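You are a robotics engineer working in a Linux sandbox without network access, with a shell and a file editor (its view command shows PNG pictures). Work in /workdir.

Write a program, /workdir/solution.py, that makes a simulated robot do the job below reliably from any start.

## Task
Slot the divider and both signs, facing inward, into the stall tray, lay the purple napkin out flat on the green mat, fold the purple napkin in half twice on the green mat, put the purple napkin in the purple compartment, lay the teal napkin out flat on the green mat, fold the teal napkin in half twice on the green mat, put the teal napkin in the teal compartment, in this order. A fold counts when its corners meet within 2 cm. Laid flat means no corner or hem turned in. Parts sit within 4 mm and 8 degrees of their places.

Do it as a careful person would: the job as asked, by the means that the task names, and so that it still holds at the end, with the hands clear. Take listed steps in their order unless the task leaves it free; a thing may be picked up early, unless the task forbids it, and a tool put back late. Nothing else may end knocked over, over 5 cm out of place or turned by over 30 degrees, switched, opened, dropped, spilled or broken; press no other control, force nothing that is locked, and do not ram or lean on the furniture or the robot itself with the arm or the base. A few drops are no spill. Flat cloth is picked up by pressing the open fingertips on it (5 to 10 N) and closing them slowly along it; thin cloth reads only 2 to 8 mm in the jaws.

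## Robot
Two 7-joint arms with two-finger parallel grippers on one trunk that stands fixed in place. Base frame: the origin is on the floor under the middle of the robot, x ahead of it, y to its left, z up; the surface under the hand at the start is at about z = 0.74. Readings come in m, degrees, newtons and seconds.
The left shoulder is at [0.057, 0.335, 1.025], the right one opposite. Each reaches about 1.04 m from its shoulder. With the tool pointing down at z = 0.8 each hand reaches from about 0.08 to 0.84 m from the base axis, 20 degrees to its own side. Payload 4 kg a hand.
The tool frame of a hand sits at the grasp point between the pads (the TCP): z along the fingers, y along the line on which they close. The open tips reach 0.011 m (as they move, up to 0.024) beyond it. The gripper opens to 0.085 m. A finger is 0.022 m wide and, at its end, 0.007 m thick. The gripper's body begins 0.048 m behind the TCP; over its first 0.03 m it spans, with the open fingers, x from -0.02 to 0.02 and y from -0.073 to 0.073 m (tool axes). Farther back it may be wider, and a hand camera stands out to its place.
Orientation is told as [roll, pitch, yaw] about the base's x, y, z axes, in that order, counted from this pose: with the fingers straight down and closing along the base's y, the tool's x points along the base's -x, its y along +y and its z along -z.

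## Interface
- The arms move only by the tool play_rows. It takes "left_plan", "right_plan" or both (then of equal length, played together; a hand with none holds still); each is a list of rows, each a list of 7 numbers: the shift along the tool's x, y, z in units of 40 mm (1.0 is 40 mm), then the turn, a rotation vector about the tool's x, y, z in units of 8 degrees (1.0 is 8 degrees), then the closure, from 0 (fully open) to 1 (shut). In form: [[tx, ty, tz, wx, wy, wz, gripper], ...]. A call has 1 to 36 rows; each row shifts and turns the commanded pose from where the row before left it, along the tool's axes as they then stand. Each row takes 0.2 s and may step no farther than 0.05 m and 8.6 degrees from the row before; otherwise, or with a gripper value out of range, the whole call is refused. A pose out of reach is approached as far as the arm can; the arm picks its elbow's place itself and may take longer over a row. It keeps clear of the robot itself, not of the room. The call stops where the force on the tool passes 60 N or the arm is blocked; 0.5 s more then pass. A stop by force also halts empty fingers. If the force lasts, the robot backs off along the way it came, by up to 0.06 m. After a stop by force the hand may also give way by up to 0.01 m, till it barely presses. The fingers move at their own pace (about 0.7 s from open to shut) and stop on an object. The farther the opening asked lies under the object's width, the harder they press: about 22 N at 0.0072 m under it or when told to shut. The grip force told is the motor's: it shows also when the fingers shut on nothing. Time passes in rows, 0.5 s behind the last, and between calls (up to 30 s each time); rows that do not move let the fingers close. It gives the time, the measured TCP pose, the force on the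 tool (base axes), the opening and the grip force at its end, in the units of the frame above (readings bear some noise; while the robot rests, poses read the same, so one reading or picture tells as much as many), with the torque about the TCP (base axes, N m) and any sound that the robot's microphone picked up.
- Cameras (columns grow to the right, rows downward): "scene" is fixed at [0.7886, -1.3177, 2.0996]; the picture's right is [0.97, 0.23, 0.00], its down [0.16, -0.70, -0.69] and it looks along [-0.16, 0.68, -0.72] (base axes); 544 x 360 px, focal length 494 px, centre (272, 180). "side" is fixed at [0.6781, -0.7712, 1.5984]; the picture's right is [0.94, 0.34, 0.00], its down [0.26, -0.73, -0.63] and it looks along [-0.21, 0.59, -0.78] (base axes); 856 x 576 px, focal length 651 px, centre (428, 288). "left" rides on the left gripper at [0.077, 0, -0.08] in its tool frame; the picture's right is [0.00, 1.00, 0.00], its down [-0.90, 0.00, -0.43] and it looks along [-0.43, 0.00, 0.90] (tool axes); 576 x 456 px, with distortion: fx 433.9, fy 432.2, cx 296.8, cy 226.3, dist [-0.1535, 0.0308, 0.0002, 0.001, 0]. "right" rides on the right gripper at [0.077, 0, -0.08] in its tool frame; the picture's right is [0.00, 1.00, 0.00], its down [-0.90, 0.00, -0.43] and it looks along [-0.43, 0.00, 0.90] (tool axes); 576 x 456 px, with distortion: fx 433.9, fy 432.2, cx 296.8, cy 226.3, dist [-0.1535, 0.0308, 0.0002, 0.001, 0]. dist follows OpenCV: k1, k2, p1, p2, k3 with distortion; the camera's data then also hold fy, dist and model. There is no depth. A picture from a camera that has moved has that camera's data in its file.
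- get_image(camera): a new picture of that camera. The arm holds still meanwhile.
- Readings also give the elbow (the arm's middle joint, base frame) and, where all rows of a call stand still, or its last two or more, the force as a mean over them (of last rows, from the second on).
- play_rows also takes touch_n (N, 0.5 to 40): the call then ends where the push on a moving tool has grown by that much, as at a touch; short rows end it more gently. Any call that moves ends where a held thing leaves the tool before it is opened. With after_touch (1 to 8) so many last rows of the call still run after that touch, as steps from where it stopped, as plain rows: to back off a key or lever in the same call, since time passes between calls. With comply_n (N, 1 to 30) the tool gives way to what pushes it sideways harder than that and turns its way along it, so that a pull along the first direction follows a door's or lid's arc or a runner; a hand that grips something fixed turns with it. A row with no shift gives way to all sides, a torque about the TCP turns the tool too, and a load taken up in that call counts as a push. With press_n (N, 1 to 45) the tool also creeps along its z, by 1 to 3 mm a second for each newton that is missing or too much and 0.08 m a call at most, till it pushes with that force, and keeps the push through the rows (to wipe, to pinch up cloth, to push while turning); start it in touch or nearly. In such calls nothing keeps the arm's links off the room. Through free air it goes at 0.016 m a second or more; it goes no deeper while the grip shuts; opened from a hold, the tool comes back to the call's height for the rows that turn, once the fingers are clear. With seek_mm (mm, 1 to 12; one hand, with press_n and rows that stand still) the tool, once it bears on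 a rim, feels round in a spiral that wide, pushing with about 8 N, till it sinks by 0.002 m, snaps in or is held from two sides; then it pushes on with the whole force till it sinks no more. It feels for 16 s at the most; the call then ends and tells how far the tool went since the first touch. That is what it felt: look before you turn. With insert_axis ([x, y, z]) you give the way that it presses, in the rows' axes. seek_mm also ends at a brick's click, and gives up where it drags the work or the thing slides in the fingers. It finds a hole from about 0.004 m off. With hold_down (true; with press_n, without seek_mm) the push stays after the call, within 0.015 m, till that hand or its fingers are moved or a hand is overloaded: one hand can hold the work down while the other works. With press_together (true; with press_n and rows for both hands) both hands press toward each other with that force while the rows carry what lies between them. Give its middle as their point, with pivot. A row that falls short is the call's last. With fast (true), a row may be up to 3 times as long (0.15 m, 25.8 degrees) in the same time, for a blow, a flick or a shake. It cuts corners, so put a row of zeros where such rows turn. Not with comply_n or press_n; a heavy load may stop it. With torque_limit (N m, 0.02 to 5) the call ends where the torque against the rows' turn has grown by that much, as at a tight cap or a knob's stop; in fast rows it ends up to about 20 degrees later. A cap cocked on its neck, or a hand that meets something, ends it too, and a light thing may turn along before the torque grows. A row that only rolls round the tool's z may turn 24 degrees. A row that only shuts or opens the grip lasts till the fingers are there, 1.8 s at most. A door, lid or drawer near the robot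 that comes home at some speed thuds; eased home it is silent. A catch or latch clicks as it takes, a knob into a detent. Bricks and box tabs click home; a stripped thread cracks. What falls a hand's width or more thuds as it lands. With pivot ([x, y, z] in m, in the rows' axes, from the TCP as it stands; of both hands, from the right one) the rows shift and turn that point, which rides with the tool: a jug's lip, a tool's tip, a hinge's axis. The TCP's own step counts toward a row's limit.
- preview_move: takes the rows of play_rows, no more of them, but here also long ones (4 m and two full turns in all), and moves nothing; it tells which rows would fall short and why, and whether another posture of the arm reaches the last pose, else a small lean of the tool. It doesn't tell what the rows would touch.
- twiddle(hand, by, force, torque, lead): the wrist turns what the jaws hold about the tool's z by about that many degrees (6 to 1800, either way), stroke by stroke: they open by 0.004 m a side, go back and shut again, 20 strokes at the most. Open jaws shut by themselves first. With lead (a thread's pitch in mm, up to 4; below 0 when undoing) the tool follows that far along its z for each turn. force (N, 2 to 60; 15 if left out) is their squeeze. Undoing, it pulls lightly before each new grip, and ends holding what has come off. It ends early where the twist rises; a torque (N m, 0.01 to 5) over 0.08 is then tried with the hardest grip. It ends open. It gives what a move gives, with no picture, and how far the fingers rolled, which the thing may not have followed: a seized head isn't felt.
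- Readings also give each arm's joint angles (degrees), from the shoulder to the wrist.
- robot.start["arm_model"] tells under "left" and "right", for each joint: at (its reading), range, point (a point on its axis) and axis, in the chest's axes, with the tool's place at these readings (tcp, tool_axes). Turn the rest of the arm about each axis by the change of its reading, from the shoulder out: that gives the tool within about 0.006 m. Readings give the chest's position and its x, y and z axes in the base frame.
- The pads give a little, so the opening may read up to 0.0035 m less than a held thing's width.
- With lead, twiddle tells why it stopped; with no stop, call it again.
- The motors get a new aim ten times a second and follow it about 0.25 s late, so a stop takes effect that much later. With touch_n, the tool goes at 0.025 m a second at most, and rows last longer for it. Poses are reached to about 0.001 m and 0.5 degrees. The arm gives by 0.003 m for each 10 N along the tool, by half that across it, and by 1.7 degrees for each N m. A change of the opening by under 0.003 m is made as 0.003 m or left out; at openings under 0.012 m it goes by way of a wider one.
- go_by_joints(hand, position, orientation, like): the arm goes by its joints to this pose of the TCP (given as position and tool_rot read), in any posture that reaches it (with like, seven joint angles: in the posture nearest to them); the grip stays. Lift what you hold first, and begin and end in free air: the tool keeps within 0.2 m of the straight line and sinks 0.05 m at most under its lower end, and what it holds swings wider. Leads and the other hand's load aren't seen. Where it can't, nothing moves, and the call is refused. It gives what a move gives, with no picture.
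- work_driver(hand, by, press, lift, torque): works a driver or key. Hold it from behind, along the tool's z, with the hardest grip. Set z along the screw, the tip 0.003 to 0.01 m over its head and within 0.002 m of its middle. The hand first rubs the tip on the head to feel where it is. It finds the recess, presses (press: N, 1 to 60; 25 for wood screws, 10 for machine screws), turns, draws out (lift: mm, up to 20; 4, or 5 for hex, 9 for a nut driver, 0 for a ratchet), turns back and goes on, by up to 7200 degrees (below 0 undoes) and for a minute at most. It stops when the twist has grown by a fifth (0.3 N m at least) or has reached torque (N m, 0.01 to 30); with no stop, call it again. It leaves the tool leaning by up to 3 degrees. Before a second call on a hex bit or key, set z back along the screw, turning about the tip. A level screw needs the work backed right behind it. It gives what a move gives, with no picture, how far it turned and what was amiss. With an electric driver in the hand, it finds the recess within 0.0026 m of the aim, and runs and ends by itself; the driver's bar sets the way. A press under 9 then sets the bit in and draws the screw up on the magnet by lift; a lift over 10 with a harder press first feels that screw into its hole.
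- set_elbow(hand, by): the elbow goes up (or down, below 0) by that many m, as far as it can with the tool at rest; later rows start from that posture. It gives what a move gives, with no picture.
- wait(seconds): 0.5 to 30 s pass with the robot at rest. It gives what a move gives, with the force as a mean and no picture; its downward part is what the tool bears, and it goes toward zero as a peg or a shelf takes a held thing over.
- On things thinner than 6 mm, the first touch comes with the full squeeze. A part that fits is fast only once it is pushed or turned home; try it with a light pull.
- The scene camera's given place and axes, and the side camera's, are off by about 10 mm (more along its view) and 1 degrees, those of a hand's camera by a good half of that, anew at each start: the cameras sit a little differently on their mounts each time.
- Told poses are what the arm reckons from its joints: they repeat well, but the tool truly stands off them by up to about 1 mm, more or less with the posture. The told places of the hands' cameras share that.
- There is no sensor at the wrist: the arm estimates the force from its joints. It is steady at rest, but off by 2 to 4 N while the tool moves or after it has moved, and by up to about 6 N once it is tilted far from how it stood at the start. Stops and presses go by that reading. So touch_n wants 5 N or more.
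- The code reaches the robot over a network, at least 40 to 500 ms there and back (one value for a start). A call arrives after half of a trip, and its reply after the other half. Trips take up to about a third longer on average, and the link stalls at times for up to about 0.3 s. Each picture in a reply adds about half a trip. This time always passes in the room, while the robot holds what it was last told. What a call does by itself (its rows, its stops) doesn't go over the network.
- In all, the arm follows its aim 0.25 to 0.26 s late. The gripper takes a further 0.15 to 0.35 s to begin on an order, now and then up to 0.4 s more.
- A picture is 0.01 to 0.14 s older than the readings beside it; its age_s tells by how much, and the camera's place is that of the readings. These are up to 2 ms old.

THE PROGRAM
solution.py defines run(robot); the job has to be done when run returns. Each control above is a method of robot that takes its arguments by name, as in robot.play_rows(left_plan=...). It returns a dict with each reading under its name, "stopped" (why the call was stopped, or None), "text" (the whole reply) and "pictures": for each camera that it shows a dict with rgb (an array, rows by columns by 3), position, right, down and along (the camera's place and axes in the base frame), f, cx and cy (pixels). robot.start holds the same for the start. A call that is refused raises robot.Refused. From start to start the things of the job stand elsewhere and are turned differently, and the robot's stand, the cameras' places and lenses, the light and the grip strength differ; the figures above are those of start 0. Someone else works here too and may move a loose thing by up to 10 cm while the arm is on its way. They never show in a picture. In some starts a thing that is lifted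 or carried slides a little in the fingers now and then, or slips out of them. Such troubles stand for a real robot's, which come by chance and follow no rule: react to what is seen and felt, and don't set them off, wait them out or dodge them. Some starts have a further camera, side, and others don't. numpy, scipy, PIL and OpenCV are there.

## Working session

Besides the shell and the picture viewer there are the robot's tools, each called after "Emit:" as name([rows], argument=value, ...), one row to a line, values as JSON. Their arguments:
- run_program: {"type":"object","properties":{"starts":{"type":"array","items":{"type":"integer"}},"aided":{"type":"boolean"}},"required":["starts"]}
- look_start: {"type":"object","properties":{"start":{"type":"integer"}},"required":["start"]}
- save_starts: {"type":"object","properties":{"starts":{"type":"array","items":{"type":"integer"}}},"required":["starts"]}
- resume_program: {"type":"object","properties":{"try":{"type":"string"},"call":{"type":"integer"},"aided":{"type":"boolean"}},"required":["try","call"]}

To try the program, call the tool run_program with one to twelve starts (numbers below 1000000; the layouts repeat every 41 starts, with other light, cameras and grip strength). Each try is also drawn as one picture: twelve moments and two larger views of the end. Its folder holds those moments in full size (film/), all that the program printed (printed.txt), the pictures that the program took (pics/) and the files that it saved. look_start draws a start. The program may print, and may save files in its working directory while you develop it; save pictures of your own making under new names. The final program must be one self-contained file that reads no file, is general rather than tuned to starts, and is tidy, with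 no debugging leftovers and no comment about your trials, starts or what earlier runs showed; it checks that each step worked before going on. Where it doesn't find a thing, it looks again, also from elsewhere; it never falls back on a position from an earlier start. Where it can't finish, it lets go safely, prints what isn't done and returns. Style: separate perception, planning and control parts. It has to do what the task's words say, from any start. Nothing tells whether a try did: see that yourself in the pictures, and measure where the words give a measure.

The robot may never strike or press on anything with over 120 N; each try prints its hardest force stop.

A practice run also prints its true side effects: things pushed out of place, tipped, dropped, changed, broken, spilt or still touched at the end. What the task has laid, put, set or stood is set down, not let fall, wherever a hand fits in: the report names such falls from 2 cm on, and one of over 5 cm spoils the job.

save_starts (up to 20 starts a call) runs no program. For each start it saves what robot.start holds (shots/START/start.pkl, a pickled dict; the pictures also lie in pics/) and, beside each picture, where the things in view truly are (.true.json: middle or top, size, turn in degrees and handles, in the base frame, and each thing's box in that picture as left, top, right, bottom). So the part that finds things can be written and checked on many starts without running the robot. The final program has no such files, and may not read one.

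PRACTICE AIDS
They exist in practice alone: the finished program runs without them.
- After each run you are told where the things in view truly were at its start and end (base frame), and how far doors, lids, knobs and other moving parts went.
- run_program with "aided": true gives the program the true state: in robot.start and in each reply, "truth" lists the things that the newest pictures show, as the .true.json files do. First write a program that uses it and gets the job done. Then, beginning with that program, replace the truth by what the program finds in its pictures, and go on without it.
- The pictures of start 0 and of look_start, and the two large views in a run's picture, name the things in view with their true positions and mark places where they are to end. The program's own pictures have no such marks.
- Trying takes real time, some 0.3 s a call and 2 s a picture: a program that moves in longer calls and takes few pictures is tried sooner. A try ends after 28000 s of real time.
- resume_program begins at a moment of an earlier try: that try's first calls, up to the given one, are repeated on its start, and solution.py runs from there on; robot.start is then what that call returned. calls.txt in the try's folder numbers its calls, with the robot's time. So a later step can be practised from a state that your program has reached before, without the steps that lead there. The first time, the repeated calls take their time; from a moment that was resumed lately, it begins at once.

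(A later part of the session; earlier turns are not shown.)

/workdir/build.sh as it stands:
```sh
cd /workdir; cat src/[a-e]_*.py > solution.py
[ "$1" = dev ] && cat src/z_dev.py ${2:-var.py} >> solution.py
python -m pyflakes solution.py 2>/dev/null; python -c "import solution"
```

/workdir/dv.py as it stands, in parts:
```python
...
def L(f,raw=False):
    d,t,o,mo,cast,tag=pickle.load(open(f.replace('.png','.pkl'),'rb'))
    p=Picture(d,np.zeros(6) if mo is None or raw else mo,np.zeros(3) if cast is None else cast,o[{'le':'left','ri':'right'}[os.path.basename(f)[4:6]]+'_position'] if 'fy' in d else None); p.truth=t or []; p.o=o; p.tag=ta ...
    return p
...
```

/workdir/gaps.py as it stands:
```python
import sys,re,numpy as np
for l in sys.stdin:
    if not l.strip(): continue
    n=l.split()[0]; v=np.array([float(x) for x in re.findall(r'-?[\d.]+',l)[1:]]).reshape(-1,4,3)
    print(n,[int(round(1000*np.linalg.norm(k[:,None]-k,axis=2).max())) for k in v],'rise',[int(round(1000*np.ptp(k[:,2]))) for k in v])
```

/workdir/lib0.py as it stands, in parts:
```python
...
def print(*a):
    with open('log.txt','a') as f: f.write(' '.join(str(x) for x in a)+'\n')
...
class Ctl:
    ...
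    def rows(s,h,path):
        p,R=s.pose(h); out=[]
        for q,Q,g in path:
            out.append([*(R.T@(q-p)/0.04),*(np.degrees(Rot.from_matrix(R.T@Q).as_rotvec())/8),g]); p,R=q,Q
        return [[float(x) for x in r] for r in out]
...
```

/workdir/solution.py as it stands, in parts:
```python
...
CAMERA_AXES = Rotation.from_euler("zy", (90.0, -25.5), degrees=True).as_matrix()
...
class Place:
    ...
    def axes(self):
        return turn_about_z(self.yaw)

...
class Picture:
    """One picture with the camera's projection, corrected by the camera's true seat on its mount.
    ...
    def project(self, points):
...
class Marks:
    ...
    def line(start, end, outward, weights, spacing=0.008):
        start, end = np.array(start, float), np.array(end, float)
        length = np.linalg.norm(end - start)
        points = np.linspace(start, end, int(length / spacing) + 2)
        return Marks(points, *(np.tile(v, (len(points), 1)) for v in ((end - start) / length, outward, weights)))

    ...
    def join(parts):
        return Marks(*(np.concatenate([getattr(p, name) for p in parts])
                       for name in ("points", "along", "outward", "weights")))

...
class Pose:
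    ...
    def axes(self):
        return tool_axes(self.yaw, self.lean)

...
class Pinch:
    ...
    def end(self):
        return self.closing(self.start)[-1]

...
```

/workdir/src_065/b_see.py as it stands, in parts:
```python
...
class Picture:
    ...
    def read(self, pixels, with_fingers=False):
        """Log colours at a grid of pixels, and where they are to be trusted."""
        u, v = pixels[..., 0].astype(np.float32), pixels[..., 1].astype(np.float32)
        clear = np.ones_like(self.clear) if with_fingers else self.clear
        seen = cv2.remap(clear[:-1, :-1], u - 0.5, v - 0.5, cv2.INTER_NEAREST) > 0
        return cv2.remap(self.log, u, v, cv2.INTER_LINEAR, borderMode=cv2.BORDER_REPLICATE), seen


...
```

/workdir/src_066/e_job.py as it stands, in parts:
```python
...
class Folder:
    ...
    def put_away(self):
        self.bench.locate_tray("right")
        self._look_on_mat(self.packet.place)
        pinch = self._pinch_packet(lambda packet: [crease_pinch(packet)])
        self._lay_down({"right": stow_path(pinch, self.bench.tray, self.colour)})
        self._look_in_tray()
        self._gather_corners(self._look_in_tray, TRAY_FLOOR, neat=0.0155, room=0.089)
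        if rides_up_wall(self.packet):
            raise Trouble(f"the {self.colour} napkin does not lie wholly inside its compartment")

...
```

```bash
cd /workdir && for r in 024 025 026 032 033; do d=$(ls -d runs/${r}_* | head -1); echo "== $d"; grep -n -A7 "FOLD_ONCE" $d/log.txt | head -9 | cut -c1-170; done
```

```text
== runs/024_start1
36:[241] FOLD_ONCE purple (0,140,1) (0,-139,1) (0,-140,0) (0,139,0) top 13 open 0.49 GAP 1 span [129. 280.] yaw -0.0
37-[252]    pinch [0.002]
38-[269] FOLD_TWICE purple (-1,-1,1) (1,-3,0) (0,3,1) (0,1,1) top 17 open 0.23 GAP 6 span [128. 131.] yaw 2.0
39-[274]    fit_tray 140_ri [ 0.8  1.1 -0.1] 
40-[289]    pinch [0.002]
41-[305]    in tray area 0.0148
42-[305] PUT_AWAY purple (-2,-2,6) (1,-1,5) (0,3,6) (0,0,6) top 25 open 0.22 GAP 5
43-[311]    fit_napkin 156_le [0.3 0.5 0. ] 
--
== runs/025_start0
17:[135] FOLD_ONCE purple (-1,140,0) (0,-140,1) (0,-139,0) (0,140,0) top 8 open 0.53 GAP 2 span [140. 280.] yaw 0.6
18-[147]    pinch [0.0037]
19-[162] FOLD_TWICE A purple (-7,-6,1) (-3,-3,0) (5,4,1) (5,5,1) top 29 open 0.27 GAP 17
20-[166]    fit_tray 082_ri [-0.6 -0.9 -0. ] 
21-[180]    pinch [0.0017]
22-[194]    in tray area 0.0144
23-[194] PUT_AWAY purple (-24,-16,5) (11,-10,5) (6,12,6) (6,14,8) top 43 open 0.21 GAP 43
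24-[201]    fit_napkin 100_le [0.6 2.3 0.1] 
--
== runs/026_start24
12:[123] FOLD_ONCE purple (0,140,1) (0,-139,0) (0,-140,0) (0,139,0) top 8 open 0.53 GAP 1 span [138. 281.] yaw 0.1
13-[135]    pinch [0.0025]
14-[135]   snap pinched 066 (0,112,0) (1,-111,0) (-1,-112,0) (1,112,0) mid [-63.   1.  -0.]
15-[141]   snap hang 069 (-5,14,7) (2,-15,-3) (6,-13,-9) (-3,13,6) mid [ -56.   11. -111.]
16-[147]   snap laid 071 (-1,0,0) (-2,-4,0) (2,4,0) (2,0,0) mid [-59. 111.  -9.]
17-[152] FOLD_TWICE B purple (-1,0,2) (-2,-4,0) (1,3,0) (1,0,1) top 26 open 0.26 GAP 8
18-[160]    pinch [0.0021]
19-[160]   snap pinched 080 (-2,-2,0) (0,-3,0) (1,4,0) (0,1,0) mid [-62. 106.  -1.]
--
== runs/032_start1
12:[132] FOLD_ONCE purple (1,141,1) (1,-139,1) (0,-141,0) (-3,139,0) top 12 open 0.50 GAP 4 span [135. 280.] yaw 0.6
13-[157]    pinch [0.0017]
14-[158]   snap seed 065 (20,138,1) (17,-139,1) (14,-139,0) (16,137,0)
15-[166]    pinch [0.002]
16-[166]   snap pinched 067 (2,122,1) (3,-125,1) (2,-126,0) (0,118,1)
17-[168]   snap half 069 (0,111,0) (1,-113,1) (4,-118,0) (4,112,0)
18-[174]   snap hang 072 (-6,19,-114) (-5,-26,-115) (35,-30,-152) (74,-25,-152)
19-[198] FOLD_TWICE J purple (-37,-14,1) (-30,-10,0) (17,20,0) (49,4,0) top 37 open 0.29 GAP 89
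--
== runs/033_start1
12:[134] FOLD_ONCE purple (0,141,1) (0,-139,1) (0,-141,0) (-2,139,0) top 7 open 0.49 GAP 3 span [130. 280.] yaw 0.6
13-[151]   snap seed 064 (-49,136,0) (-53,-133,1) (-53,-135,0) (-51,133,0)
14-[160]    pinch [0.002]
15-[160]   snap pinched 068 (-51,106,-1) (-60,-97,1) (-58,-102,-1) (-52,104,-1)
16-[172]   snap laid 072 (-51,106,-7) (-56,99,-8) (-56,104,-8) (-49,106,-7)
17-[178] FOLD_TWICE S30 purple (1,1,1) (-3,-5,0) (-2,1,0) (3,1,1) top 21 open 0.22 GAP 9
18-[189]    pinch [0.002]
19-[204] PUT_AWAY b purple (-2,-3,6) (0,-2,5) (0,7,5) (2,-2,6) top 26 open 0.20 GAP 10
--
```

```bash
cd /workdir && python - <<'E'
import glob,re,collections
for runs in(('024','025','026','027'),('029','030','031','032'),('033',)):
  T=collections.defaultdict(list)
  for r in runs:
    for d in sorted(glob.glob(f'runs/{r}_*')):
        try: Ls=open(d+'/log.txt').read().split('\n')
        except OSError: continue
        st=0;w=None
        for l in Ls:
            if 'FOLD_ONCE' in l: st=1;w=None
            elif st and re.search(r'pinch \[[\d.]+\]',l): w=float(re.search(r'pinch \[([\d.]+)\]',l).group(1))
            elif st and 'FOLD_TWICE' in l and 'GAP' in l:
                if w: T[round(w*1e4)].append(int(re.search(r'GAP (\d+)',l).group(1)))
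                st=0
  print(runs)
  for w in sorted(T): print('  ',w,sorted(T[w]))
E
```

```text
('024', '025', '026', '027')
   15 [10, 25, 60, 75]
   16 [117, 144]
   19 [5, 7, 7, 8, 9, 11, 13, 17, 23, 30, 32, 43, 56, 64, 141]
   20 [6, 6, 8, 9, 10, 10, 11, 12, 12, 14, 16, 18, 19, 29, 36, 37, 85, 106]
   21 [10, 11, 12, 14, 20, 26]
   22 [7, 38, 79, 98]
   23 [6, 6, 9, 10, 10, 13, 17, 19]
   24 [6, 7, 9, 12, 16, 21, 22]
   25 [8, 8, 10, 10, 18, 19]
   27 [13, 23]
   28 [10, 23]
   29 [7, 28]
   30 [25]
   32 [6, 24, 47]
   34 [25]
   36 [17, 18]
   37 [7, 17]
   40 [23]
   44 [20]
   48 [21]
   49 [15]
   51 [12]
   59 [73]
('029', '030', '031', '032')
   15 [14, 115]
   16 [18, 30, 63, 93]
   17 [126]
   19 [17, 32, 49, 94, 110, 113, 130]
   20 [9, 10, 12, 16, 18, 19, 19, 20, 24, 35, 65, 89, 99, 118, 132, 182]
   21 [12, 139]
   22 [127]
   23 [10, 12]
   24 [13, 17, 25]
   25 [26, 30]
   28 [136]
   29 [17]
   32 [21]
   40 [14]
('033',)
   17 [58]
   19 [9, 14]
   20 [8, 8, 9, 10, 10, 12, 15, 16, 17, 18, 21, 26, 30]
   21 [25]
   23 [8]
   24 [8]
   25 [8, 8, 9, 18]
```

```bash
cd /workdir && sed -i 's/neat=0.0155, room/neat=0.015, room/' src/e_job.py && ./build.sh && cp solution.py cand_068.py && diff cand_065.py solution.py; grep -n "truth\|pickle\|open(" solution.py; awk 'length>120' solution.py
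```

```text
668a669
> HEM_STEP = 0.0011
725a727,730
> def spread(points):
>     return float(np.linalg.norm(np.array(points)[:, None] - points, axis=2).max())
> 
> 
771c776
<         return np.array(corners)
---
>         return corners
773,775c778,792
<     def corner_spread(self):
<         corners = self.corners()
<         return float(np.linalg.norm(corners[:, None] - corners, axis=2).max())
---
>     def hem_steps(self, tip):
>         """Where a smooth hem's outline jumps outward on the way from the tip: there, too, a layer has its corner."""
>         maps = self.mask, cv2.GaussianBlur(self.view.log @ BRIGHTER, (0, 0), 0.5), self.place.to_own(self.view.points)
>         steps = []
>         for mask, bright, grid in (maps, [map_.swapaxes(0, 1)[::-1, ::-1] for map_ in maps]):
>             rows = np.argmin(np.linalg.norm(grid[:, 0] - tip, axis=1)) + np.arange(32)
>             rows = rows[np.isin(rows, np.flatnonzero(mask.any(axis=1)))]
>             rim = mask.shape[1] - 1 - mask[rows, ::-1].argmax(axis=1)
>             fall = -np.diff(bright[rows[:, None], np.clip(rim[:, None] + np.arange(-3, 6), 0, mask.shape[1] - 1)])
>             weights = np.maximum(fall - 0.3 * fall.max(axis=1, keepdims=True), 1e-6)
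>             edge = rim + weights @ np.arange(8) / weights.sum(axis=1)
>             at = np.arange(6, len(rows) - 5)
>             jumps = edge[at] - edge[at - 3] - 0.75 * (edge[at + 4] - edge[at])
>             steps += list(grid[rows[at - 1], rim[at]][jumps > HEM_STEP / self.view.cell])
>         return steps
1266,1269c1283,1289
< def corner_pinch(packet, floor, room=np.inf):
<     """Nudges the loose corners together from both sides, within walls that far from the packet's frame."""
<     corners = packet.corners() @ turn_about_z(45)
<     middle = turn_about_z(45) @ (corners.min(axis=0) + corners.max(axis=0)) / 2 - 0.004 * OPEN_CORNER
---
> def corner_pinch(place, corners, floor, room=np.inf):
>     """Nudges loose corners together from both sides, within walls that far from the place in which they are given.
> 
>     It closes no farther than need be, since corners that are squeezed hard stand up.
>     """
>     turned = np.array(corners) @ turn_about_z(45)
>     middle = turn_about_z(45) @ (turned.min(axis=0) + turned.max(axis=0)) / 2 - 0.004 * OPEN_CORNER
1272,1274c1292,1293
<         spot = packet.place.at(*middle[:2], floor + FINGER_WIDTH / 2 * np.sin(np.radians(angle)))
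<         lean = -angle * packet.place.axes @ OPEN_CORNER
<         start = Pose.tips_at(spot, packet.place.yaw + 135, lean, min(0.06, 2 * free))
---
>         spot = place.at(*middle[:2], floor + FINGER_WIDTH / 2 * np.sin(np.radians(angle)))
>         start = Pose.tips_at(spot, place.yaw + 135, -angle * place.axes @ OPEN_CORNER, min(0.06, 2 * free))
1276c1295
<             return Pinch(start, 5, 0.008, 0.013)
---
>             return Pinch(start, 5, 0.008, 0.016 if spread(corners) < 0.024 else 0.013)
1991c2010
<         self._gather_corners(lambda: self._look_on_mat(self.packet.place), TABLE, neat=0.016)
---
>         self._gather_corners(lambda: self._look_on_mat(self.packet.place), TABLE, neat=0.0175)
2019,2021c2038,2042
<         for allowed in (neat, 0.014, 0.018):
<             pinch = corner_pinch(self.packet, floor, room)
<             if pinch is None or self.packet.corner_spread() < allowed:
---
>         corners = self.packet.corners()
>         corners += self.packet.hem_steps(corners[0])
>         for allowed in (neat, 0.015, 0.018):
>             pinch = corner_pinch(self.packet.place, corners, floor, room)
>             if pinch is None or spread(corners) < allowed:
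2026a2048
>             corners = self.packet.corners()
2028c2050
<         if self.packet.corner_spread() > 0.025:
---
>         if spread(self.packet.corners()) > 0.025:
2053c2075
<         self._gather_corners(self._look_in_tray, TRAY_FLOOR, neat=0.014, room=0.089)
---
>         self._gather_corners(self._look_in_tray, TRAY_FLOOR, neat=0.015, room=0.089)
```

Emit:
run_program(starts=[149,150,151,152,153,154,155,156,157,158,159,160])

```text
start 149: the program ran to its end; ended at 542 s after 284 calls; force stops 0; side effects: none; picture: runs/068_start149/film.png
truly, at the start (base frame, m): plywood divider middle [0.71, -0.046, 0.767], turned -89.0 degrees; stall sign middle [0.665, 0.001, 0.776], turned -89.0 degrees; stall sign middle [0.666, -0.095, 0.776], turned -89.0 degrees; purple napkin middle [0.42, 0.34, 0.74], its own corners [[0.28, 0.48, 0.74], [0.28, 0.2, 0.74], [0.56, 0.2, 0.74], [0.56, 0.48, 0.74]], 100% lying open; green mat top [0.45, 0.015, 0.74], turned -90.0 degrees; purple compartment top [0.38, -0.32, 0.745], turned -90.0 degrees; teal napkin middle [0.72, 0.34, 0.74], its own corners [[0.58, 0.48, 0.74], [0.58, 0.2, 0.74], [0.86, 0.2, 0.74], [0.86, 0.48, 0.74]], 100% lying open; teal compartment top [0.571, -0.32, 0.745], turned -90.0 degrees; stall tray middle [0.485, -0.32, 0.757], turned -90.0 degrees; sign block middle [0.688, -0.047, 0.75], turned -89.0 degrees
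truly, at the end (base frame, m): plywood divider middle [0.475, -0.319, 0.767], turned -90.0 degrees; stall sign middle [0.678, -0.271, 0.79], turned -90.0 degrees; stall sign middle [0.678, -0.367, 0.79], turned -90.0 degrees; purple napkin middle [0.385, -0.333, 0.753], its own corners [[0.318, -0.279, 0.753], [0.329, -0.28, 0.745], [0.322, -0.275, 0.75], [0.327, -0.276, 0.748]], 20% lying open; green mat top [0.45, 0.015, 0.74], turned -90.0 degrees; purple compartment top [0.38, -0.318, 0.745], turned -90.0 degrees; teal napkin middle [0.575, -0.329, 0.751], its own corners [[0.511, -0.269, 0.75], [0.52, -0.274, 0.746], [0.513, -0.266, 0.753], [0.524, -0.265, 0.745]], 21% lying open; teal compartment top [0.571, -0.318, 0.745], turned -90.0 degrees; stall tray middle [0.484, -0.318, 0.757], turned -90.0 degrees

start 150: the program ran to its end; ended at 503 s after 280 calls; force stops 0; side effects: none; picture: runs/068_start150/film.png
truly, at the start (base frame, m): plywood divider middle [0.659, 0.002, 0.767], turned -93.0 degrees; stall sign middle [0.617, 0.053, 0.776], turned -93.0 degrees; stall sign middle [0.612, -0.043, 0.776], turned -93.0 degrees; purple napkin middle [0.37, 0.39, 0.74], its own corners [[0.23, 0.53, 0.74], [0.23, 0.25, 0.74], [0.51, 0.25, 0.74], [0.51, 0.53, 0.74]], 100% lying open; green mat top [0.4, 0.065, 0.74], turned -90.0 degrees; purple compartment top [0.331, -0.27, 0.745], turned -90.0 degrees; teal napkin middle [0.67, 0.39, 0.74], its own corners [[0.53, 0.53, 0.74], [0.53, 0.25, 0.74], [0.81, 0.25, 0.74], [0.81, 0.53, 0.74]], 100% lying open; teal compartment top [0.522, -0.27, 0.745], turned -90.0 degrees; stall tray middle [0.435, -0.27, 0.757], turned -90.0 degrees; sign block middle [0.637, 0.004, 0.75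], turned -93.0 degrees
truly, at the end (base frame, m): plywood divider middle [0.426, -0.268, 0.767], turned -90.0 degrees; stall sign middle [0.629, -0.219, 0.79], turned -90.0 degrees; stall sign middle [0.629, -0.316, 0.79], turned -90.0 degrees; purple napkin middle [0.337, -0.28, 0.75], its own corners [[0.268, -0.227, 0.759], [0.272, -0.231, 0.745], [0.271, -0.223, 0.749], [0.281, -0.223, 0.759]], 21% lying open; green mat top [0.4, 0.065, 0.74], turned -90.0 degrees; purple compartment top [0.33, -0.267, 0.745], turned -90.0 degrees; teal napkin middle [0.526, -0.28, 0.752], its own corners [[0.465, -0.219, 0.747], [0.471, -0.228, 0.745], [0.473, -0.217, 0.746], [0.47, -0.224, 0.746]], 19% lying open; teal compartment top [0.521, -0.268, 0.745], turned -90.0 degrees; stall tray middle [0.435, -0.267, 0.757], turned -90.0 degrees

start 151: the program ran to its end; ended at 537 s after 300 calls; force stops 0; side effects: none; picture: runs/068_start151/film.png
truly, at the start (base frame, m): plywood divider middle [0.718, -0.052, 0.767], turned -95.0 degrees; stall sign middle [0.678, -0.001, 0.776], turned -95.0 degrees; stall sign middle [0.67, -0.096, 0.776], turned -95.0 degrees; purple napkin middle [0.397, 0.333, 0.74], its own corners [[0.253, 0.469, 0.74], [0.261, 0.189, 0.74], [0.541, 0.197, 0.74], [0.533, 0.477, 0.74]], 100% lying open; green mat top [0.45, 0.015, 0.74], turned -90.0 degrees; purple compartment top [0.38, -0.32, 0.745], turned -90.0 degrees; teal napkin middle [0.72, 0.34, 0.74], its own corners [[0.58, 0.48, 0.74], [0.58, 0.2, 0.74], [0.86, 0.2, 0.74], [0.86, 0.48, 0.74]], 100% lying open; teal compartment top [0.571, -0.32, 0.745], turned -90.0 degrees; sign block middle [0.696, -0.05, 0.75], turned -95.0 degrees; stall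 tray middle [0.485, -0.32, 0.757], turned -90.0 degrees
truly, at the end (base frame, m): plywood divider middle [0.476, -0.318, 0.767], turned -90.0 degrees; stall sign middle [0.679, -0.271, 0.79], turned -90.0 degrees; stall sign middle [0.679, -0.366, 0.79], turned -90.0 degrees; purple napkin middle [0.388, -0.328, 0.75], its own corners [[0.325, -0.265, 0.761], [0.334, -0.266, 0.745], [0.323, -0.269, 0.752], [0.334, -0.264, 0.751]], 22% lying open; green mat top [0.45, 0.015, 0.74], turned -90.0 degrees; purple compartment top [0.38, -0.317, 0.745], turned -90.0 degrees; teal napkin middle [0.579, -0.331, 0.75], its own corners [[0.514, -0.274, 0.748], [0.527, -0.275, 0.745], [0.52, -0.27, 0.749], [0.516, -0.275, 0.749]], 21% lying open; teal compartment top [0.571, -0.318, 0.745], turned -90.0 degrees; stall tray middle [0.485, -0.318, 0.757], turned -90.0 degrees

start 152: the program ran to its end; ended at 557 s after 279 calls; force stops 0; side effects: none; picture: runs/068_start152/film.png
truly, at the start (base frame, m): plywood divider middle [0.662, 0.005, 0.767], turned -90.0 degrees; stall sign middle [0.618, 0.053, 0.776], turned -90.0 degrees; stall sign middle [0.618, -0.043, 0.776], turned -90.0 degrees; purple napkin middle [0.37, 0.39, 0.74], its own corners [[0.23, 0.53, 0.74], [0.23, 0.25, 0.74], [0.51, 0.25, 0.74], [0.51, 0.53, 0.74]], 100% lying open; green mat top [0.4, 0.065, 0.74], turned -90.0 degrees; purple compartment top [0.33, -0.27, 0.745], turned -90.0 degrees; teal napkin middle [0.67, 0.39, 0.74], its own corners [[0.53, 0.53, 0.74], [0.53, 0.25, 0.74], [0.81, 0.25, 0.74], [0.81, 0.53, 0.74]], 100% lying open; teal compartment top [0.521, -0.27, 0.745], turned -90.0 degrees; sign block middle [0.64, 0.005, 0.75], turned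 -90.0 degrees; stall tray middle [0.435, -0.27, 0.757], turned -90.0 degrees
truly, at the end (base frame, m): plywood divider middle [0.426, -0.27, 0.767], turned -90.0 degrees; stall sign middle [0.629, -0.222, 0.79], turned -90.0 degrees; stall sign middle [0.629, -0.318, 0.79], turned -90.0 degrees; purple napkin middle [0.338, -0.283, 0.751], its own corners [[0.281, -0.22, 0.753], [0.284, -0.226, 0.745], [0.282, -0.213, 0.751], [0.284, -0.221, 0.751]], 21% lying open; green mat top [0.4, 0.065, 0.74], turned -90.0 degrees; purple compartment top [0.33, -0.269, 0.745], turned -90.0 degrees; teal napkin middle [0.528, -0.286, 0.749], its own corners [[0.468, -0.223, 0.747], [0.468, -0.223, 0.745], [0.467, -0.22, 0.746], [0.465, -0.227, 0.747]], 20% lying open; teal compartment top [0.521, -0.27, 0.745], turned -90.0 degrees; stall tray middle [0.435, -0.269, 0.757], turned -90.0 degrees

start 153: the program ran to its end; ended at 522 s after 278 calls; force stops 0; side effects: none; picture: runs/068_start153/film.png
truly, at the start (base frame, m): plywood divider middle [0.662, -0.095, 0.767], turned -90.0 degrees; stall sign middle [0.618, -0.047, 0.776], turned -90.0 degrees; stall sign middle [0.618, -0.143, 0.776], turned -90.0 degrees; purple napkin middle [0.37, 0.29, 0.74], its own corners [[0.23, 0.43, 0.74], [0.23, 0.15, 0.74], [0.51, 0.15, 0.74], [0.51, 0.43, 0.74]], 100% lying open; green mat top [0.4, -0.035, 0.74], turned -90.0 degrees; purple compartment top [0.331, -0.37, 0.745], turned -90.0 degrees; teal napkin middle [0.67, 0.29, 0.74], its own corners [[0.53, 0.43, 0.74], [0.53, 0.15, 0.74], [0.81, 0.15, 0.74], [0.81, 0.43, 0.74]], 100% lying open; teal compartment top [0.522, -0.37, 0.745], turned -90.0 degrees; sign block middle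 [0.64, -0.095, 0.75], turned -90.0 degrees; stall tray middle [0.435, -0.37, 0.757], turned -90.0 degrees
truly, at the end (base frame, m): plywood divider middle [0.426, -0.368, 0.767], turned -90.0 degrees; stall sign middle [0.629, -0.32, 0.79], turned -90.0 degrees; stall sign middle [0.628, -0.416, 0.79], turned -90.0 degrees; purple napkin middle [0.336, -0.379, 0.751], its own corners [[0.275, -0.317, 0.754], [0.29, -0.322, 0.746], [0.275, -0.313, 0.749], [0.285, -0.313, 0.747]], 21% lying open; green mat top [0.4, -0.035, 0.74], turned -90.0 degrees; purple compartment top [0.33, -0.367, 0.745], turned -90.0 degrees; teal napkin middle [0.528, -0.384, 0.75], its own corners [[0.465, -0.323, 0.746], [0.481, -0.32, 0.745], [0.465, -0.318, 0.745], [0.467, -0.32, 0.746]], 20% lying open; teal compartment top [0.521, -0.368, 0.745], turned -90.0 degrees; stall tray middle [0.435, -0.368, 0.757], turned -90.0 degrees

start 154: the program ran to its end; ended at 533 s after 289 calls; force stops 0; side effects: none; picture: runs/068_start154/film.png
truly, at the start (base frame, m): plywood divider middle [0.662, 0.005, 0.767], turned -90.0 degrees; stall sign middle [0.618, 0.053, 0.776], turned -90.0 degrees; stall sign middle [0.618, -0.043, 0.776], turned -90.0 degrees; purple napkin middle [0.37, 0.39, 0.74], its own corners [[0.23, 0.53, 0.74], [0.23, 0.25, 0.74], [0.51, 0.25, 0.74], [0.51, 0.53, 0.74]], 100% lying open; green mat top [0.4, 0.065, 0.74], turned -90.0 degrees; purple compartment top [0.331, -0.27, 0.745], turned -90.0 degrees; teal napkin middle [0.67, 0.39, 0.74], its own corners [[0.53, 0.53, 0.74], [0.53, 0.25, 0.74], [0.81, 0.25, 0.74], [0.81, 0.53, 0.74]], 100% lying open; teal compartment top [0.522, -0.27, 0.745], turned -90.0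 degrees; stall tray middle [0.435, -0.27, 0.757], turned -90.0 degrees
truly, at the end (base frame, m): plywood divider middle [0.426, -0.269, 0.767], turned -90.0 degrees; stall sign middle [0.629, -0.221, 0.79], turned -90.0 degrees; stall sign middle [0.629, -0.317, 0.79], turned -90.0 degrees; purple napkin middle [0.331, -0.279, 0.75], its own corners [[0.263, -0.23, 0.749], [0.27, -0.225, 0.745], [0.267, -0.224, 0.746], [0.265, -0.229, 0.745]], 21% lying open; green mat top [0.4, 0.065, 0.74], turned -90.0 degrees; purple compartment top [0.331, -0.268, 0.745], turned -90.0 degrees; teal napkin middle [0.528, -0.285, 0.75], its own corners [[0.47, -0.222, 0.747], [0.465, -0.222, 0.745], [0.466, -0.217, 0.746], [0.469, -0.222, 0.746]], 22% lying open; teal compartment top [0.522, -0.268, 0.745], turned -90.0 degrees; stall tray middle [0.435, -0.268, 0.757], turned -90.0 degrees

start 155: the program ran to its end; ended at 488 s after 272 calls; force stops 0; side effects: none; picture: runs/068_start155/film.png
truly, at the start (base frame, m): plywood divider middle [0.662, -0.095, 0.767], turned -90.0 degrees; stall sign middle [0.618, -0.047, 0.776], turned -90.0 degrees; stall sign middle [0.618, -0.143, 0.776], turned -90.0 degrees; purple napkin middle [0.37, 0.29, 0.74], its own corners [[0.23, 0.43, 0.74], [0.23, 0.15, 0.74], [0.51, 0.15, 0.74], [0.51, 0.43, 0.74]], 100% lying open; green mat top [0.4, -0.035, 0.74], turned -90.0 degrees; purple compartment top [0.33, -0.37, 0.745], turned -90.0 degrees; teal napkin middle [0.67, 0.29, 0.74], its own corners [[0.53, 0.43, 0.74], [0.53, 0.15, 0.74], [0.81, 0.15, 0.74], [0.81, 0.43, 0.74]], 100% lying open; teal compartment top [0.521, -0.37, 0.745], turned -90.0 degrees; sign block middle [0.64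, -0.095, 0.75], turned -90.0 degrees; stall tray middle [0.435, -0.37, 0.757], turned -90.0 degrees
truly, at the end (base frame, m): plywood divider middle [0.426, -0.368, 0.767], turned -90.0 degrees; stall sign middle [0.629, -0.321, 0.79], turned -90.0 degrees; stall sign middle [0.629, -0.417, 0.79], turned -90.0 degrees; purple napkin middle [0.337, -0.381, 0.75], its own corners [[0.272, -0.324, 0.747], [0.271, -0.33, 0.745], [0.269, -0.323, 0.746], [0.279, -0.32, 0.746]], 20% lying open; green mat top [0.4, -0.035, 0.74], turned -90.0 degrees; purple compartment top [0.331, -0.367, 0.745], turned -90.0 degrees; teal napkin middle [0.522, -0.378, 0.752], its own corners [[0.459, -0.32, 0.747], [0.462, -0.324, 0.745], [0.457, -0.317, 0.746], [0.465, -0.316, 0.746]], 21% lying open; teal compartment top [0.522, -0.368, 0.745], turned -90.0 degrees; stall tray middle [0.435, -0.368, 0.757], turned -90.0 degrees

start 156: the program ran to its end; ended at 639 s after 308 calls; force stops 0; side effects: none; picture: runs/068_start156/film.png
truly, at the start (base frame, m): plywood divider middle [0.662, -0.095, 0.767], turned -90.0 degrees; stall sign middle [0.618, -0.047, 0.776], turned -90.0 degrees; stall sign middle [0.618, -0.143, 0.776], turned -90.0 degrees; purple napkin middle [0.37, 0.29, 0.74], its own corners [[0.23, 0.43, 0.74], [0.23, 0.15, 0.74], [0.51, 0.15, 0.74], [0.51, 0.43, 0.74]], 100% lying open; green mat top [0.4, -0.035, 0.74], turned -90.0 degrees; purple compartment top [0.33, -0.37, 0.745], turned -90.0 degrees; teal napkin middle [0.67, 0.29, 0.74], its own corners [[0.53, 0.43, 0.74], [0.53, 0.15, 0.74], [0.81, 0.15, 0.74], [0.81, 0.43, 0.74]], 100% lying open; teal compartment top [0.521, -0.37, 0.745], turned -90.0 degrees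; sign block middle [0.64, -0.095, 0.75], turned -90.0 degrees; stall tray middle [0.435, -0.37, 0.757], turned -90.0 degrees
truly, at the end (base frame, m): plywood divider middle [0.426, -0.369, 0.767], turned -90.0 degrees; stall sign middle [0.629, -0.321, 0.79], turned -90.0 degrees; stall sign middle [0.628, -0.417, 0.79], turned -90.0 degrees; purple napkin middle [0.338, -0.383, 0.749], its own corners [[0.278, -0.318, 0.746], [0.271, -0.325, 0.745], [0.271, -0.319, 0.746], [0.283, -0.317, 0.746]], 22% lying open; green mat top [0.4, -0.035, 0.74], turned -90.0 degrees; purple compartment top [0.33, -0.368, 0.745], turned -90.0 degrees; teal napkin middle [0.524, -0.38, 0.752], its own corners [[0.457, -0.325, 0.753], [0.465, -0.332, 0.745], [0.461, -0.324, 0.745], [0.464, -0.33, 0.746]], 20% lying open; teal compartment top [0.521, -0.368, 0.745], turned -90.0 degrees; stall tray middle [0.435, -0.368, 0.757], turned -90.0 degrees
Trying again: the first sign has slipped out of the fingers.

start 157: the program ran to its end; ended at 538 s after 294 calls; force stops 0; side effects: none; picture: runs/068_start157/film.png
truly, at the start (base frame, m): plywood divider middle [0.662, -0.095, 0.767], turned -90.0 degrees; stall sign middle [0.618, -0.047, 0.776], turned -90.0 degrees; stall sign middle [0.618, -0.143, 0.776], turned -90.0 degrees; purple napkin middle [0.37, 0.29, 0.74], its own corners [[0.23, 0.43, 0.74], [0.23, 0.15, 0.74], [0.51, 0.15, 0.74], [0.51, 0.43, 0.74]], 100% lying open; green mat top [0.4, -0.035, 0.74], turned -90.0 degrees; purple compartment top [0.331, -0.37, 0.745], turned -90.0 degrees; teal napkin middle [0.67, 0.29, 0.74], its own corners [[0.53, 0.43, 0.74], [0.53, 0.15, 0.74], [0.81, 0.15, 0.74], [0.81, 0.43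, 0.74]], 100% lying open; teal compartment top [0.522, -0.37, 0.745], turned -90.0 degrees; sign block middle [0.64, -0.095, 0.75], turned -90.0 degrees; stall tray middle [0.435, -0.37, 0.757], turned -90.0 degrees
truly, at the end (base frame, m): plywood divider middle [0.425, -0.37, 0.767], turned -90.0 degrees; stall sign middle [0.627, -0.321, 0.79], turned -90.0 degrees; stall sign middle [0.628, -0.417, 0.79], turned -90.0 degrees; purple napkin middle [0.335, -0.38, 0.754], its own corners [[0.278, -0.313, 0.746], [0.289, -0.319, 0.745], [0.288, -0.314, 0.746], [0.288, -0.318, 0.746]], 17% lying open; green mat top [0.4, -0.035, 0.74], turned -90.0 degrees; purple compartment top [0.329, -0.37, 0.745], turned -90.0 degrees; teal napkin middle [0.526, -0.383, 0.75], its own corners [[0.472, -0.322, 0.752], [0.468, -0.328, 0.745], [0.461, -0.319, 0.75], [0.476, -0.322, 0.747]], 22% lying open; teal compartment top [0.52, -0.369, 0.745], turned -90.0 degrees; stall tray middle [0.434, -0.369, 0.757], turned -90.0 degrees

start 158: the program ran to its end; ended at 591 s after 298 calls; force stops 0; side effects: none; picture: runs/068_start158/film.png
truly, at the start (base frame, m): plywood divider middle [0.662, -0.095, 0.767], turned -90.0 degrees; stall sign middle [0.618, -0.047, 0.776], turned -90.0 degrees; stall sign middle [0.618, -0.143, 0.776], turned -90.0 degrees; purple napkin middle [0.37, 0.29, 0.74], its own corners [[0.23, 0.43, 0.74], [0.23, 0.15, 0.74], [0.51, 0.15, 0.74], [0.51, 0.43, 0.74]], 100% lying open; green mat top [0.4, -0.035, 0.74], turned -90.0 degrees; purple compartment top [0.33, -0.37, 0.745], turned -90.0 degrees; teal napkin middle [0.67, 0.29, 0.74], its own corners [[0.53, 0.43, 0.74], [0.53, 0.15, 0.74], [0.81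, 0.15, 0.74], [0.81, 0.43, 0.74]], 100% lying open; teal compartment top [0.521, -0.37, 0.745], turned -90.0 degrees; sign block middle [0.64, -0.095, 0.75], turned -90.0 degrees; stall tray middle [0.435, -0.37, 0.757], turned -90.0 degrees
truly, at the end (base frame, m): plywood divider middle [0.426, -0.37, 0.767], turned -90.0 degrees; stall sign middle [0.629, -0.321, 0.79], turned -90.0 degrees; stall sign middle [0.629, -0.418, 0.79], turned -90.0 degrees; purple napkin middle [0.336, -0.379, 0.752], its own corners [[0.278, -0.321, 0.745], [0.287, -0.322, 0.745], [0.28, -0.313, 0.751], [0.28, -0.321, 0.749]], 20% lying open; green mat top [0.4, -0.035, 0.74], turned -90.0 degrees; purple compartment top [0.33, -0.369, 0.745], turned -90.0 degrees; teal napkin middle [0.529, -0.384, 0.751], its own corners [[0.468, -0.323, 0.754], [0.476, -0.328, 0.746], [0.477, -0.319, 0.747], [0.475, -0.324, 0.75]], 19% lying open; teal compartment top [0.521, -0.369, 0.745], turned -90.0 degrees; stall tray middle [0.435, -0.369, 0.757], turned -90.0 degrees

start 159: the program ran to its end; ended at 576 s after 292 calls; force stops 0; side effects: none; picture: runs/068_start159/film.png
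truly, at the start (base frame, m): plywood divider middle [0.662, -0.095, 0.767], turned -90.0 degrees; stall sign middle [0.618, -0.047, 0.776], turned -90.0 degrees; stall sign middle [0.618, -0.143, 0.776], turned -90.0 degrees; purple napkin middle [0.37, 0.29, 0.74], its own corners [[0.23, 0.43, 0.74], [0.23, 0.15, 0.74], [0.51, 0.15, 0.74], [0.51, 0.43, 0.74]], 100% lying open; green mat top [0.4, -0.035, 0.74], turned -90.0 degrees; purple compartment top [0.331, -0.37, 0.745], turned -90.0 degrees; teal napkin middle [0.67, 0.29, 0.74], its own corners [[0.53, 0.43, 0.74], [0.53, 0.15, 0.74], [0.81, 0.15, 0.74], [0.81, 0.43, 0.74]], 100% lying open; teal compartment top [0.522, -0.37, 0.745], turned -90.0 degrees; sign block middle [0.64, -0.095, 0.75], turned -90.0 degrees; stall tray middle [0.435, -0.37, 0.757], turned -90.0 degrees
truly, at the end (base frame, m): plywood divider middle [0.426, -0.369, 0.767], turned -90.0 degrees; stall sign middle [0.628, -0.321, 0.79], turned -90.0 degrees; stall sign middle [0.628, -0.417, 0.79], turned -90.0 degrees; purple napkin middle [0.34, -0.382, 0.75], its own corners [[0.285, -0.316, 0.756], [0.283, -0.324, 0.745], [0.283, -0.319, 0.747], [0.292, -0.318, 0.747]], 20% lying open; purple compartment top [0.33, -0.368, 0.745], turned -90.0 degrees; teal napkin middle [0.523, -0.381, 0.75], its own corners [[0.468, -0.321, 0.752], [0.47, -0.325, 0.746], [0.453, -0.326, 0.754], [0.466, -0.323, 0.752]], 20% lying open; teal compartment top [0.521, -0.368, 0.745], turned -90.0 degrees; stall tray middle [0.435, -0.368, 0.757], turned -90.0 degrees

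start 160: the program ran to its end; ended at 511 s after 273 calls; force stops 0; side effects: none; picture: runs/068_start160/film.png
truly, at the start (base frame, m): plywood divider middle [0.662, -0.095, 0.767], turned -90.0 degrees; stall sign middle [0.618, -0.047, 0.776], turned -90.0 degrees; stall sign middle [0.618, -0.143, 0.776], turned -90.0 degrees; purple napkin middle [0.37, 0.29, 0.74], its own corners [[0.23, 0.43, 0.74], [0.23, 0.15, 0.74], [0.51, 0.15, 0.74], [0.51, 0.43, 0.74]], 100% lying open; green mat top [0.4, -0.035, 0.74], turned -90.0 degrees; purple compartment top [0.33, -0.37, 0.745], turned -90.0 degrees; teal napkin middle [0.67, 0.29, 0.74], its own corners [[0.53, 0.43, 0.74], [0.53, 0.15, 0.74], [0.81, 0.15, 0.74], [0.81, 0.43, 0.74]], 100% lying open; teal compartment top [0.521, -0.37, 0.745], turned -90.0 degrees; sign block middle [0.64, -0.095, 0.75], turned -90.0 degrees; stall tray middle [0.435, -0.37, 0.757], turned -90.0 degrees
truly, at the end (base frame, m): plywood divider middle [0.426, -0.37, 0.767], turned -90.0 degrees; stall sign middle [0.629, -0.322, 0.79], turned -90.0 degrees; stall sign middle [0.629, -0.417, 0.79], turned -90.0 degrees; purple napkin middle [0.338, -0.383, 0.749], its own corners [[0.279, -0.319, 0.747], [0.273, -0.32, 0.745], [0.273, -0.314, 0.746], [0.281, -0.317, 0.746]], 22% lying open; green mat top [0.4, -0.035, 0.74], turned -90.0 degrees; purple compartment top [0.33, -0.369, 0.745], turned -90.0 degrees; teal napkin middle [0.524, -0.383, 0.751], its own corners [[0.462, -0.322, 0.746], [0.461, -0.325, 0.745], [0.46, -0.319, 0.746], [0.469, -0.321, 0.746]], 22% lying open; teal compartment top [0.521, -0.37, 0.745], turned -90.0 degrees; stall tray middle [0.435, -0.37, 0.757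], turned -90.0 degrees
```

```bash
cd /workdir && cmp solution.py cand_068.py && echo same; python gaps.py <<'E'
149 [[0.318, -0.279, 0.753], [0.329, -0.28, 0.745], [0.322, -0.275, 0.75], [0.327, -0.276, 0.748]] [[0.511, -0.269, 0.75], [0.52, -0.274, 0.746], [0.513, -0.266, 0.753], [0.524, -0.265, 0.745]]
150 [[0.268, -0.227, 0.759], [0.272, -0.231, 0.745], [0.271, -0.223, 0.749], [0.281, -0.223, 0.759]] [[0.465, -0.219, 0.747], [0.471, -0.228, 0.745], [0.473, -0.217, 0.746], [0.47, -0.224, 0.746]]
151 [[0.325, -0.265, 0.761], [0.334, -0.266, 0.745], [0.323, -0.269, 0.752], [0.334, -0.264, 0.751]] [[0.514, -0.274, 0.748], [0.527, -0.275, 0.745], [0.52, -0.27, 0.749], [0.516, -0.275, 0.749]]
152 [[0.281, -0.22, 0.753], [0.284, -0.226, 0.745], [0.282, -0.213, 0.751], [0.284, -0.221, 0.751]] [[0.468, -0.223, 0.747], [0.468, -0.223, 0.745], [0.467, -0.22, 0.746], [0.465, -0.227, 0.747]]
153 [[0.275, -0.317, 0.754], [0.29, -0.322, 0.746], [0.275, -0.313, 0.749], [0.285, -0.313, 0.747]] [[0.465, -0.323, 0.746], [0.481, -0.32, 0.745], [0.465, -0.318, 0.745], [0.467, -0.32, 0.746]]
154 [[0.263, -0.23, 0.749], [0.27, -0.225, 0.745], [0.267, -0.224, 0.746], [0.265, -0.229, 0.745]] [[0.47, -0.222, 0.747], [0.465, -0.222, 0.745], [0.466, -0.217, 0.746], [0.469, -0.222, 0.746]]
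155 [[0.272, -0.324, 0.747], [0.271, -0.33, 0.745], [0.269, -0.323, 0.746], [0.279, -0.32, 0.746]] [[0.459, -0.32, 0.747], [0.462, -0.324, 0.745], [0.457, -0.317, 0.746], [0.465, -0.316, 0.746]]
156 [[0.278, -0.318, 0.746], [0.271, -0.325, 0.745], [0.271, -0.319, 0.746], [0.283, -0.317, 0.746]] [[0.457, -0.325, 0.753], [0.465, -0.332, 0.745], [0.461, -0.324, 0.745], [0.464, -0.33, 0.746]]
157 [[0.278, -0.313, 0.746], [0.289, -0.319, 0.745], [0.288, -0.314, 0.746], [0.288, -0.318, 0.746]] [[0.472, -0.322, 0.752], [0.468, -0.328, 0.745], [0.461, -0.319, 0.75], [0.476, -0.322, 0.747]]
158 [[0.278, -0.321, 0.745], [0.287, -0.322, 0.745], [0.28, -0.313, 0.751], [0.28, -0.321, 0.749]] [[0.468, -0.323, 0.754], [0.476, -0.328, 0.746], [0.477, -0.319, 0.747], [0.475, -0.324, 0.75]]
159 [[0.285, -0.316, 0.756], [0.283, -0.324, 0.745], [0.283, -0.319, 0.747], [0.292, -0.318, 0.747]] [[0.468, -0.321, 0.752], [0.47, -0.325, 0.746], [0.453, -0.326, 0.754], [0.466, -0.323, 0.752]]
160 [[0.279, -0.319, 0.747], [0.273, -0.32, 0.745], [0.273, -0.314, 0.746], [0.281, -0.317, 0.746]] [[0.462, -0.322, 0.746], [0.461, -0.325, 0.745], [0.46, -0.319, 0.746], [0.469, -0.321, 0.746]]
E
cat > t_sheet.py <<'E'
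from dv import *
import json,re
run=sys.argv[1]; rows=[]
def load(f):
    d=json.load(open(f)); d['rgb']=cv2.imread(f.replace('.json','.png'))[...,::-1]
    return d
def top(d,span,cell,z,dist):
    p=Picture(d); c=p.place+p.axes@(CAMERA_AXES.T@np.array([-0.31,0,0.95]))*dist
    xs=np.arange(-span[0]/2,span[0]/2,cell); ys=np.arange(-span[1]/2,span[1]/2,cell)
    X_,Y_=np.meshgrid(c[0]-xs,c[1]-ys,indexing='ij'); u=p.project(np.stack([X_,Y_,np.full_like(X_,z)],-1)).astype(np.float32)
    im=cv2.remap(np.ascontiguousarray(d['rgb'][...,::-1]),u,None,cv2.INTER_CUBIC)
    cv2.line(im,(4,im.shape[0]-5),(4+int(0.02/cell),im.shape[0]-5),(0,0,255),2); return im
for s in sys.argv[3:]:
    fs=sorted(glob.glob(f'runs/{run}_start{s}/pics/*_right.json')); sel=[]
    for f in fs:
        d=json.load(open(f))
        if d['along'][0]<-0.35 and abs(d['along'][1])<0.1 and 0.97<d['position'][2]<1.05: sel.append(('T' if d['position'][2]<1.015 else 'M',f))
    seq=''.join(k for k,_ in sel); print(s,seq); row=[]
    for m in list(re.finditer('(M+)(T+)',seq))[-2:]:
        a,b=m.span(1); e=m.end(2)
        row+=[top(load(sel[a][1]),(0.19,0.32),0.001,0.741,0.31),top(load(sel[b-1][1]),(0.19,0.19),0.001,0.742,0.31),top(load(sel[e-1][1]),(0.19,0.19),0.001,0.747,0.27)]
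    row=np.hstack(row); cv2.putText(row,s,(3,14),0,0.5,(0,0,255),2); rows.append(row)
w=max(r.shape[1] for r in rows); cv2.imwrite(sys.argv[2],np.vstack([np.pad(r,((0,2),(0,w-r.shape[1]),(0,0))) for r in rows]))
E
python t_sheet.py 068 sheet1.png 149 150 151 152 153 154; python t_sheet.py 068 sheet2.png 155 156 157 158 159 160; for s in $(seq 149 160); do echo -n "$s: $(cat runs/068_start$s/printed.txt) | "; done
```

```text
same
149 [14, 14] rise [8, 8]
150 [18, 11] rise [14, 2]
151 [18, 13] rise [16, 4]
152 [14, 7] rise [8, 2]
153 [18, 16] rise [8, 1]
154 [9, 6] rise [4, 2]
155 [13, 9] rise [2, 2]
156 [14, 13] rise [1, 8]
157 [13, 16] rise [1, 7]
158 [13, 12] rise [6, 8]
159 [14, 19] rise [11, 8]
160 [9, 9] rise [2, 1]
149 MMMTTMMMTT
150 MMMTTMMMT
151 MMMTTMMMMTT
152 MMMTTMMMT
153 MMMTTMMMT
154 MMMTTTMMMT
155 MMMTMMMT
156 MMMTMMMTT
157 MMMTMMMMTT
158 MMMTTMMMMTT
159 MMMTTMMMTT
160 MMMTMMMT
149:  | 150:  | 151:  | 152:  | 153:  | 154:  | 155:  | 156: Trying again: the first sign has slipped out of the fingers. | 157:  | 158:  | 159:  | 160:  | 
```

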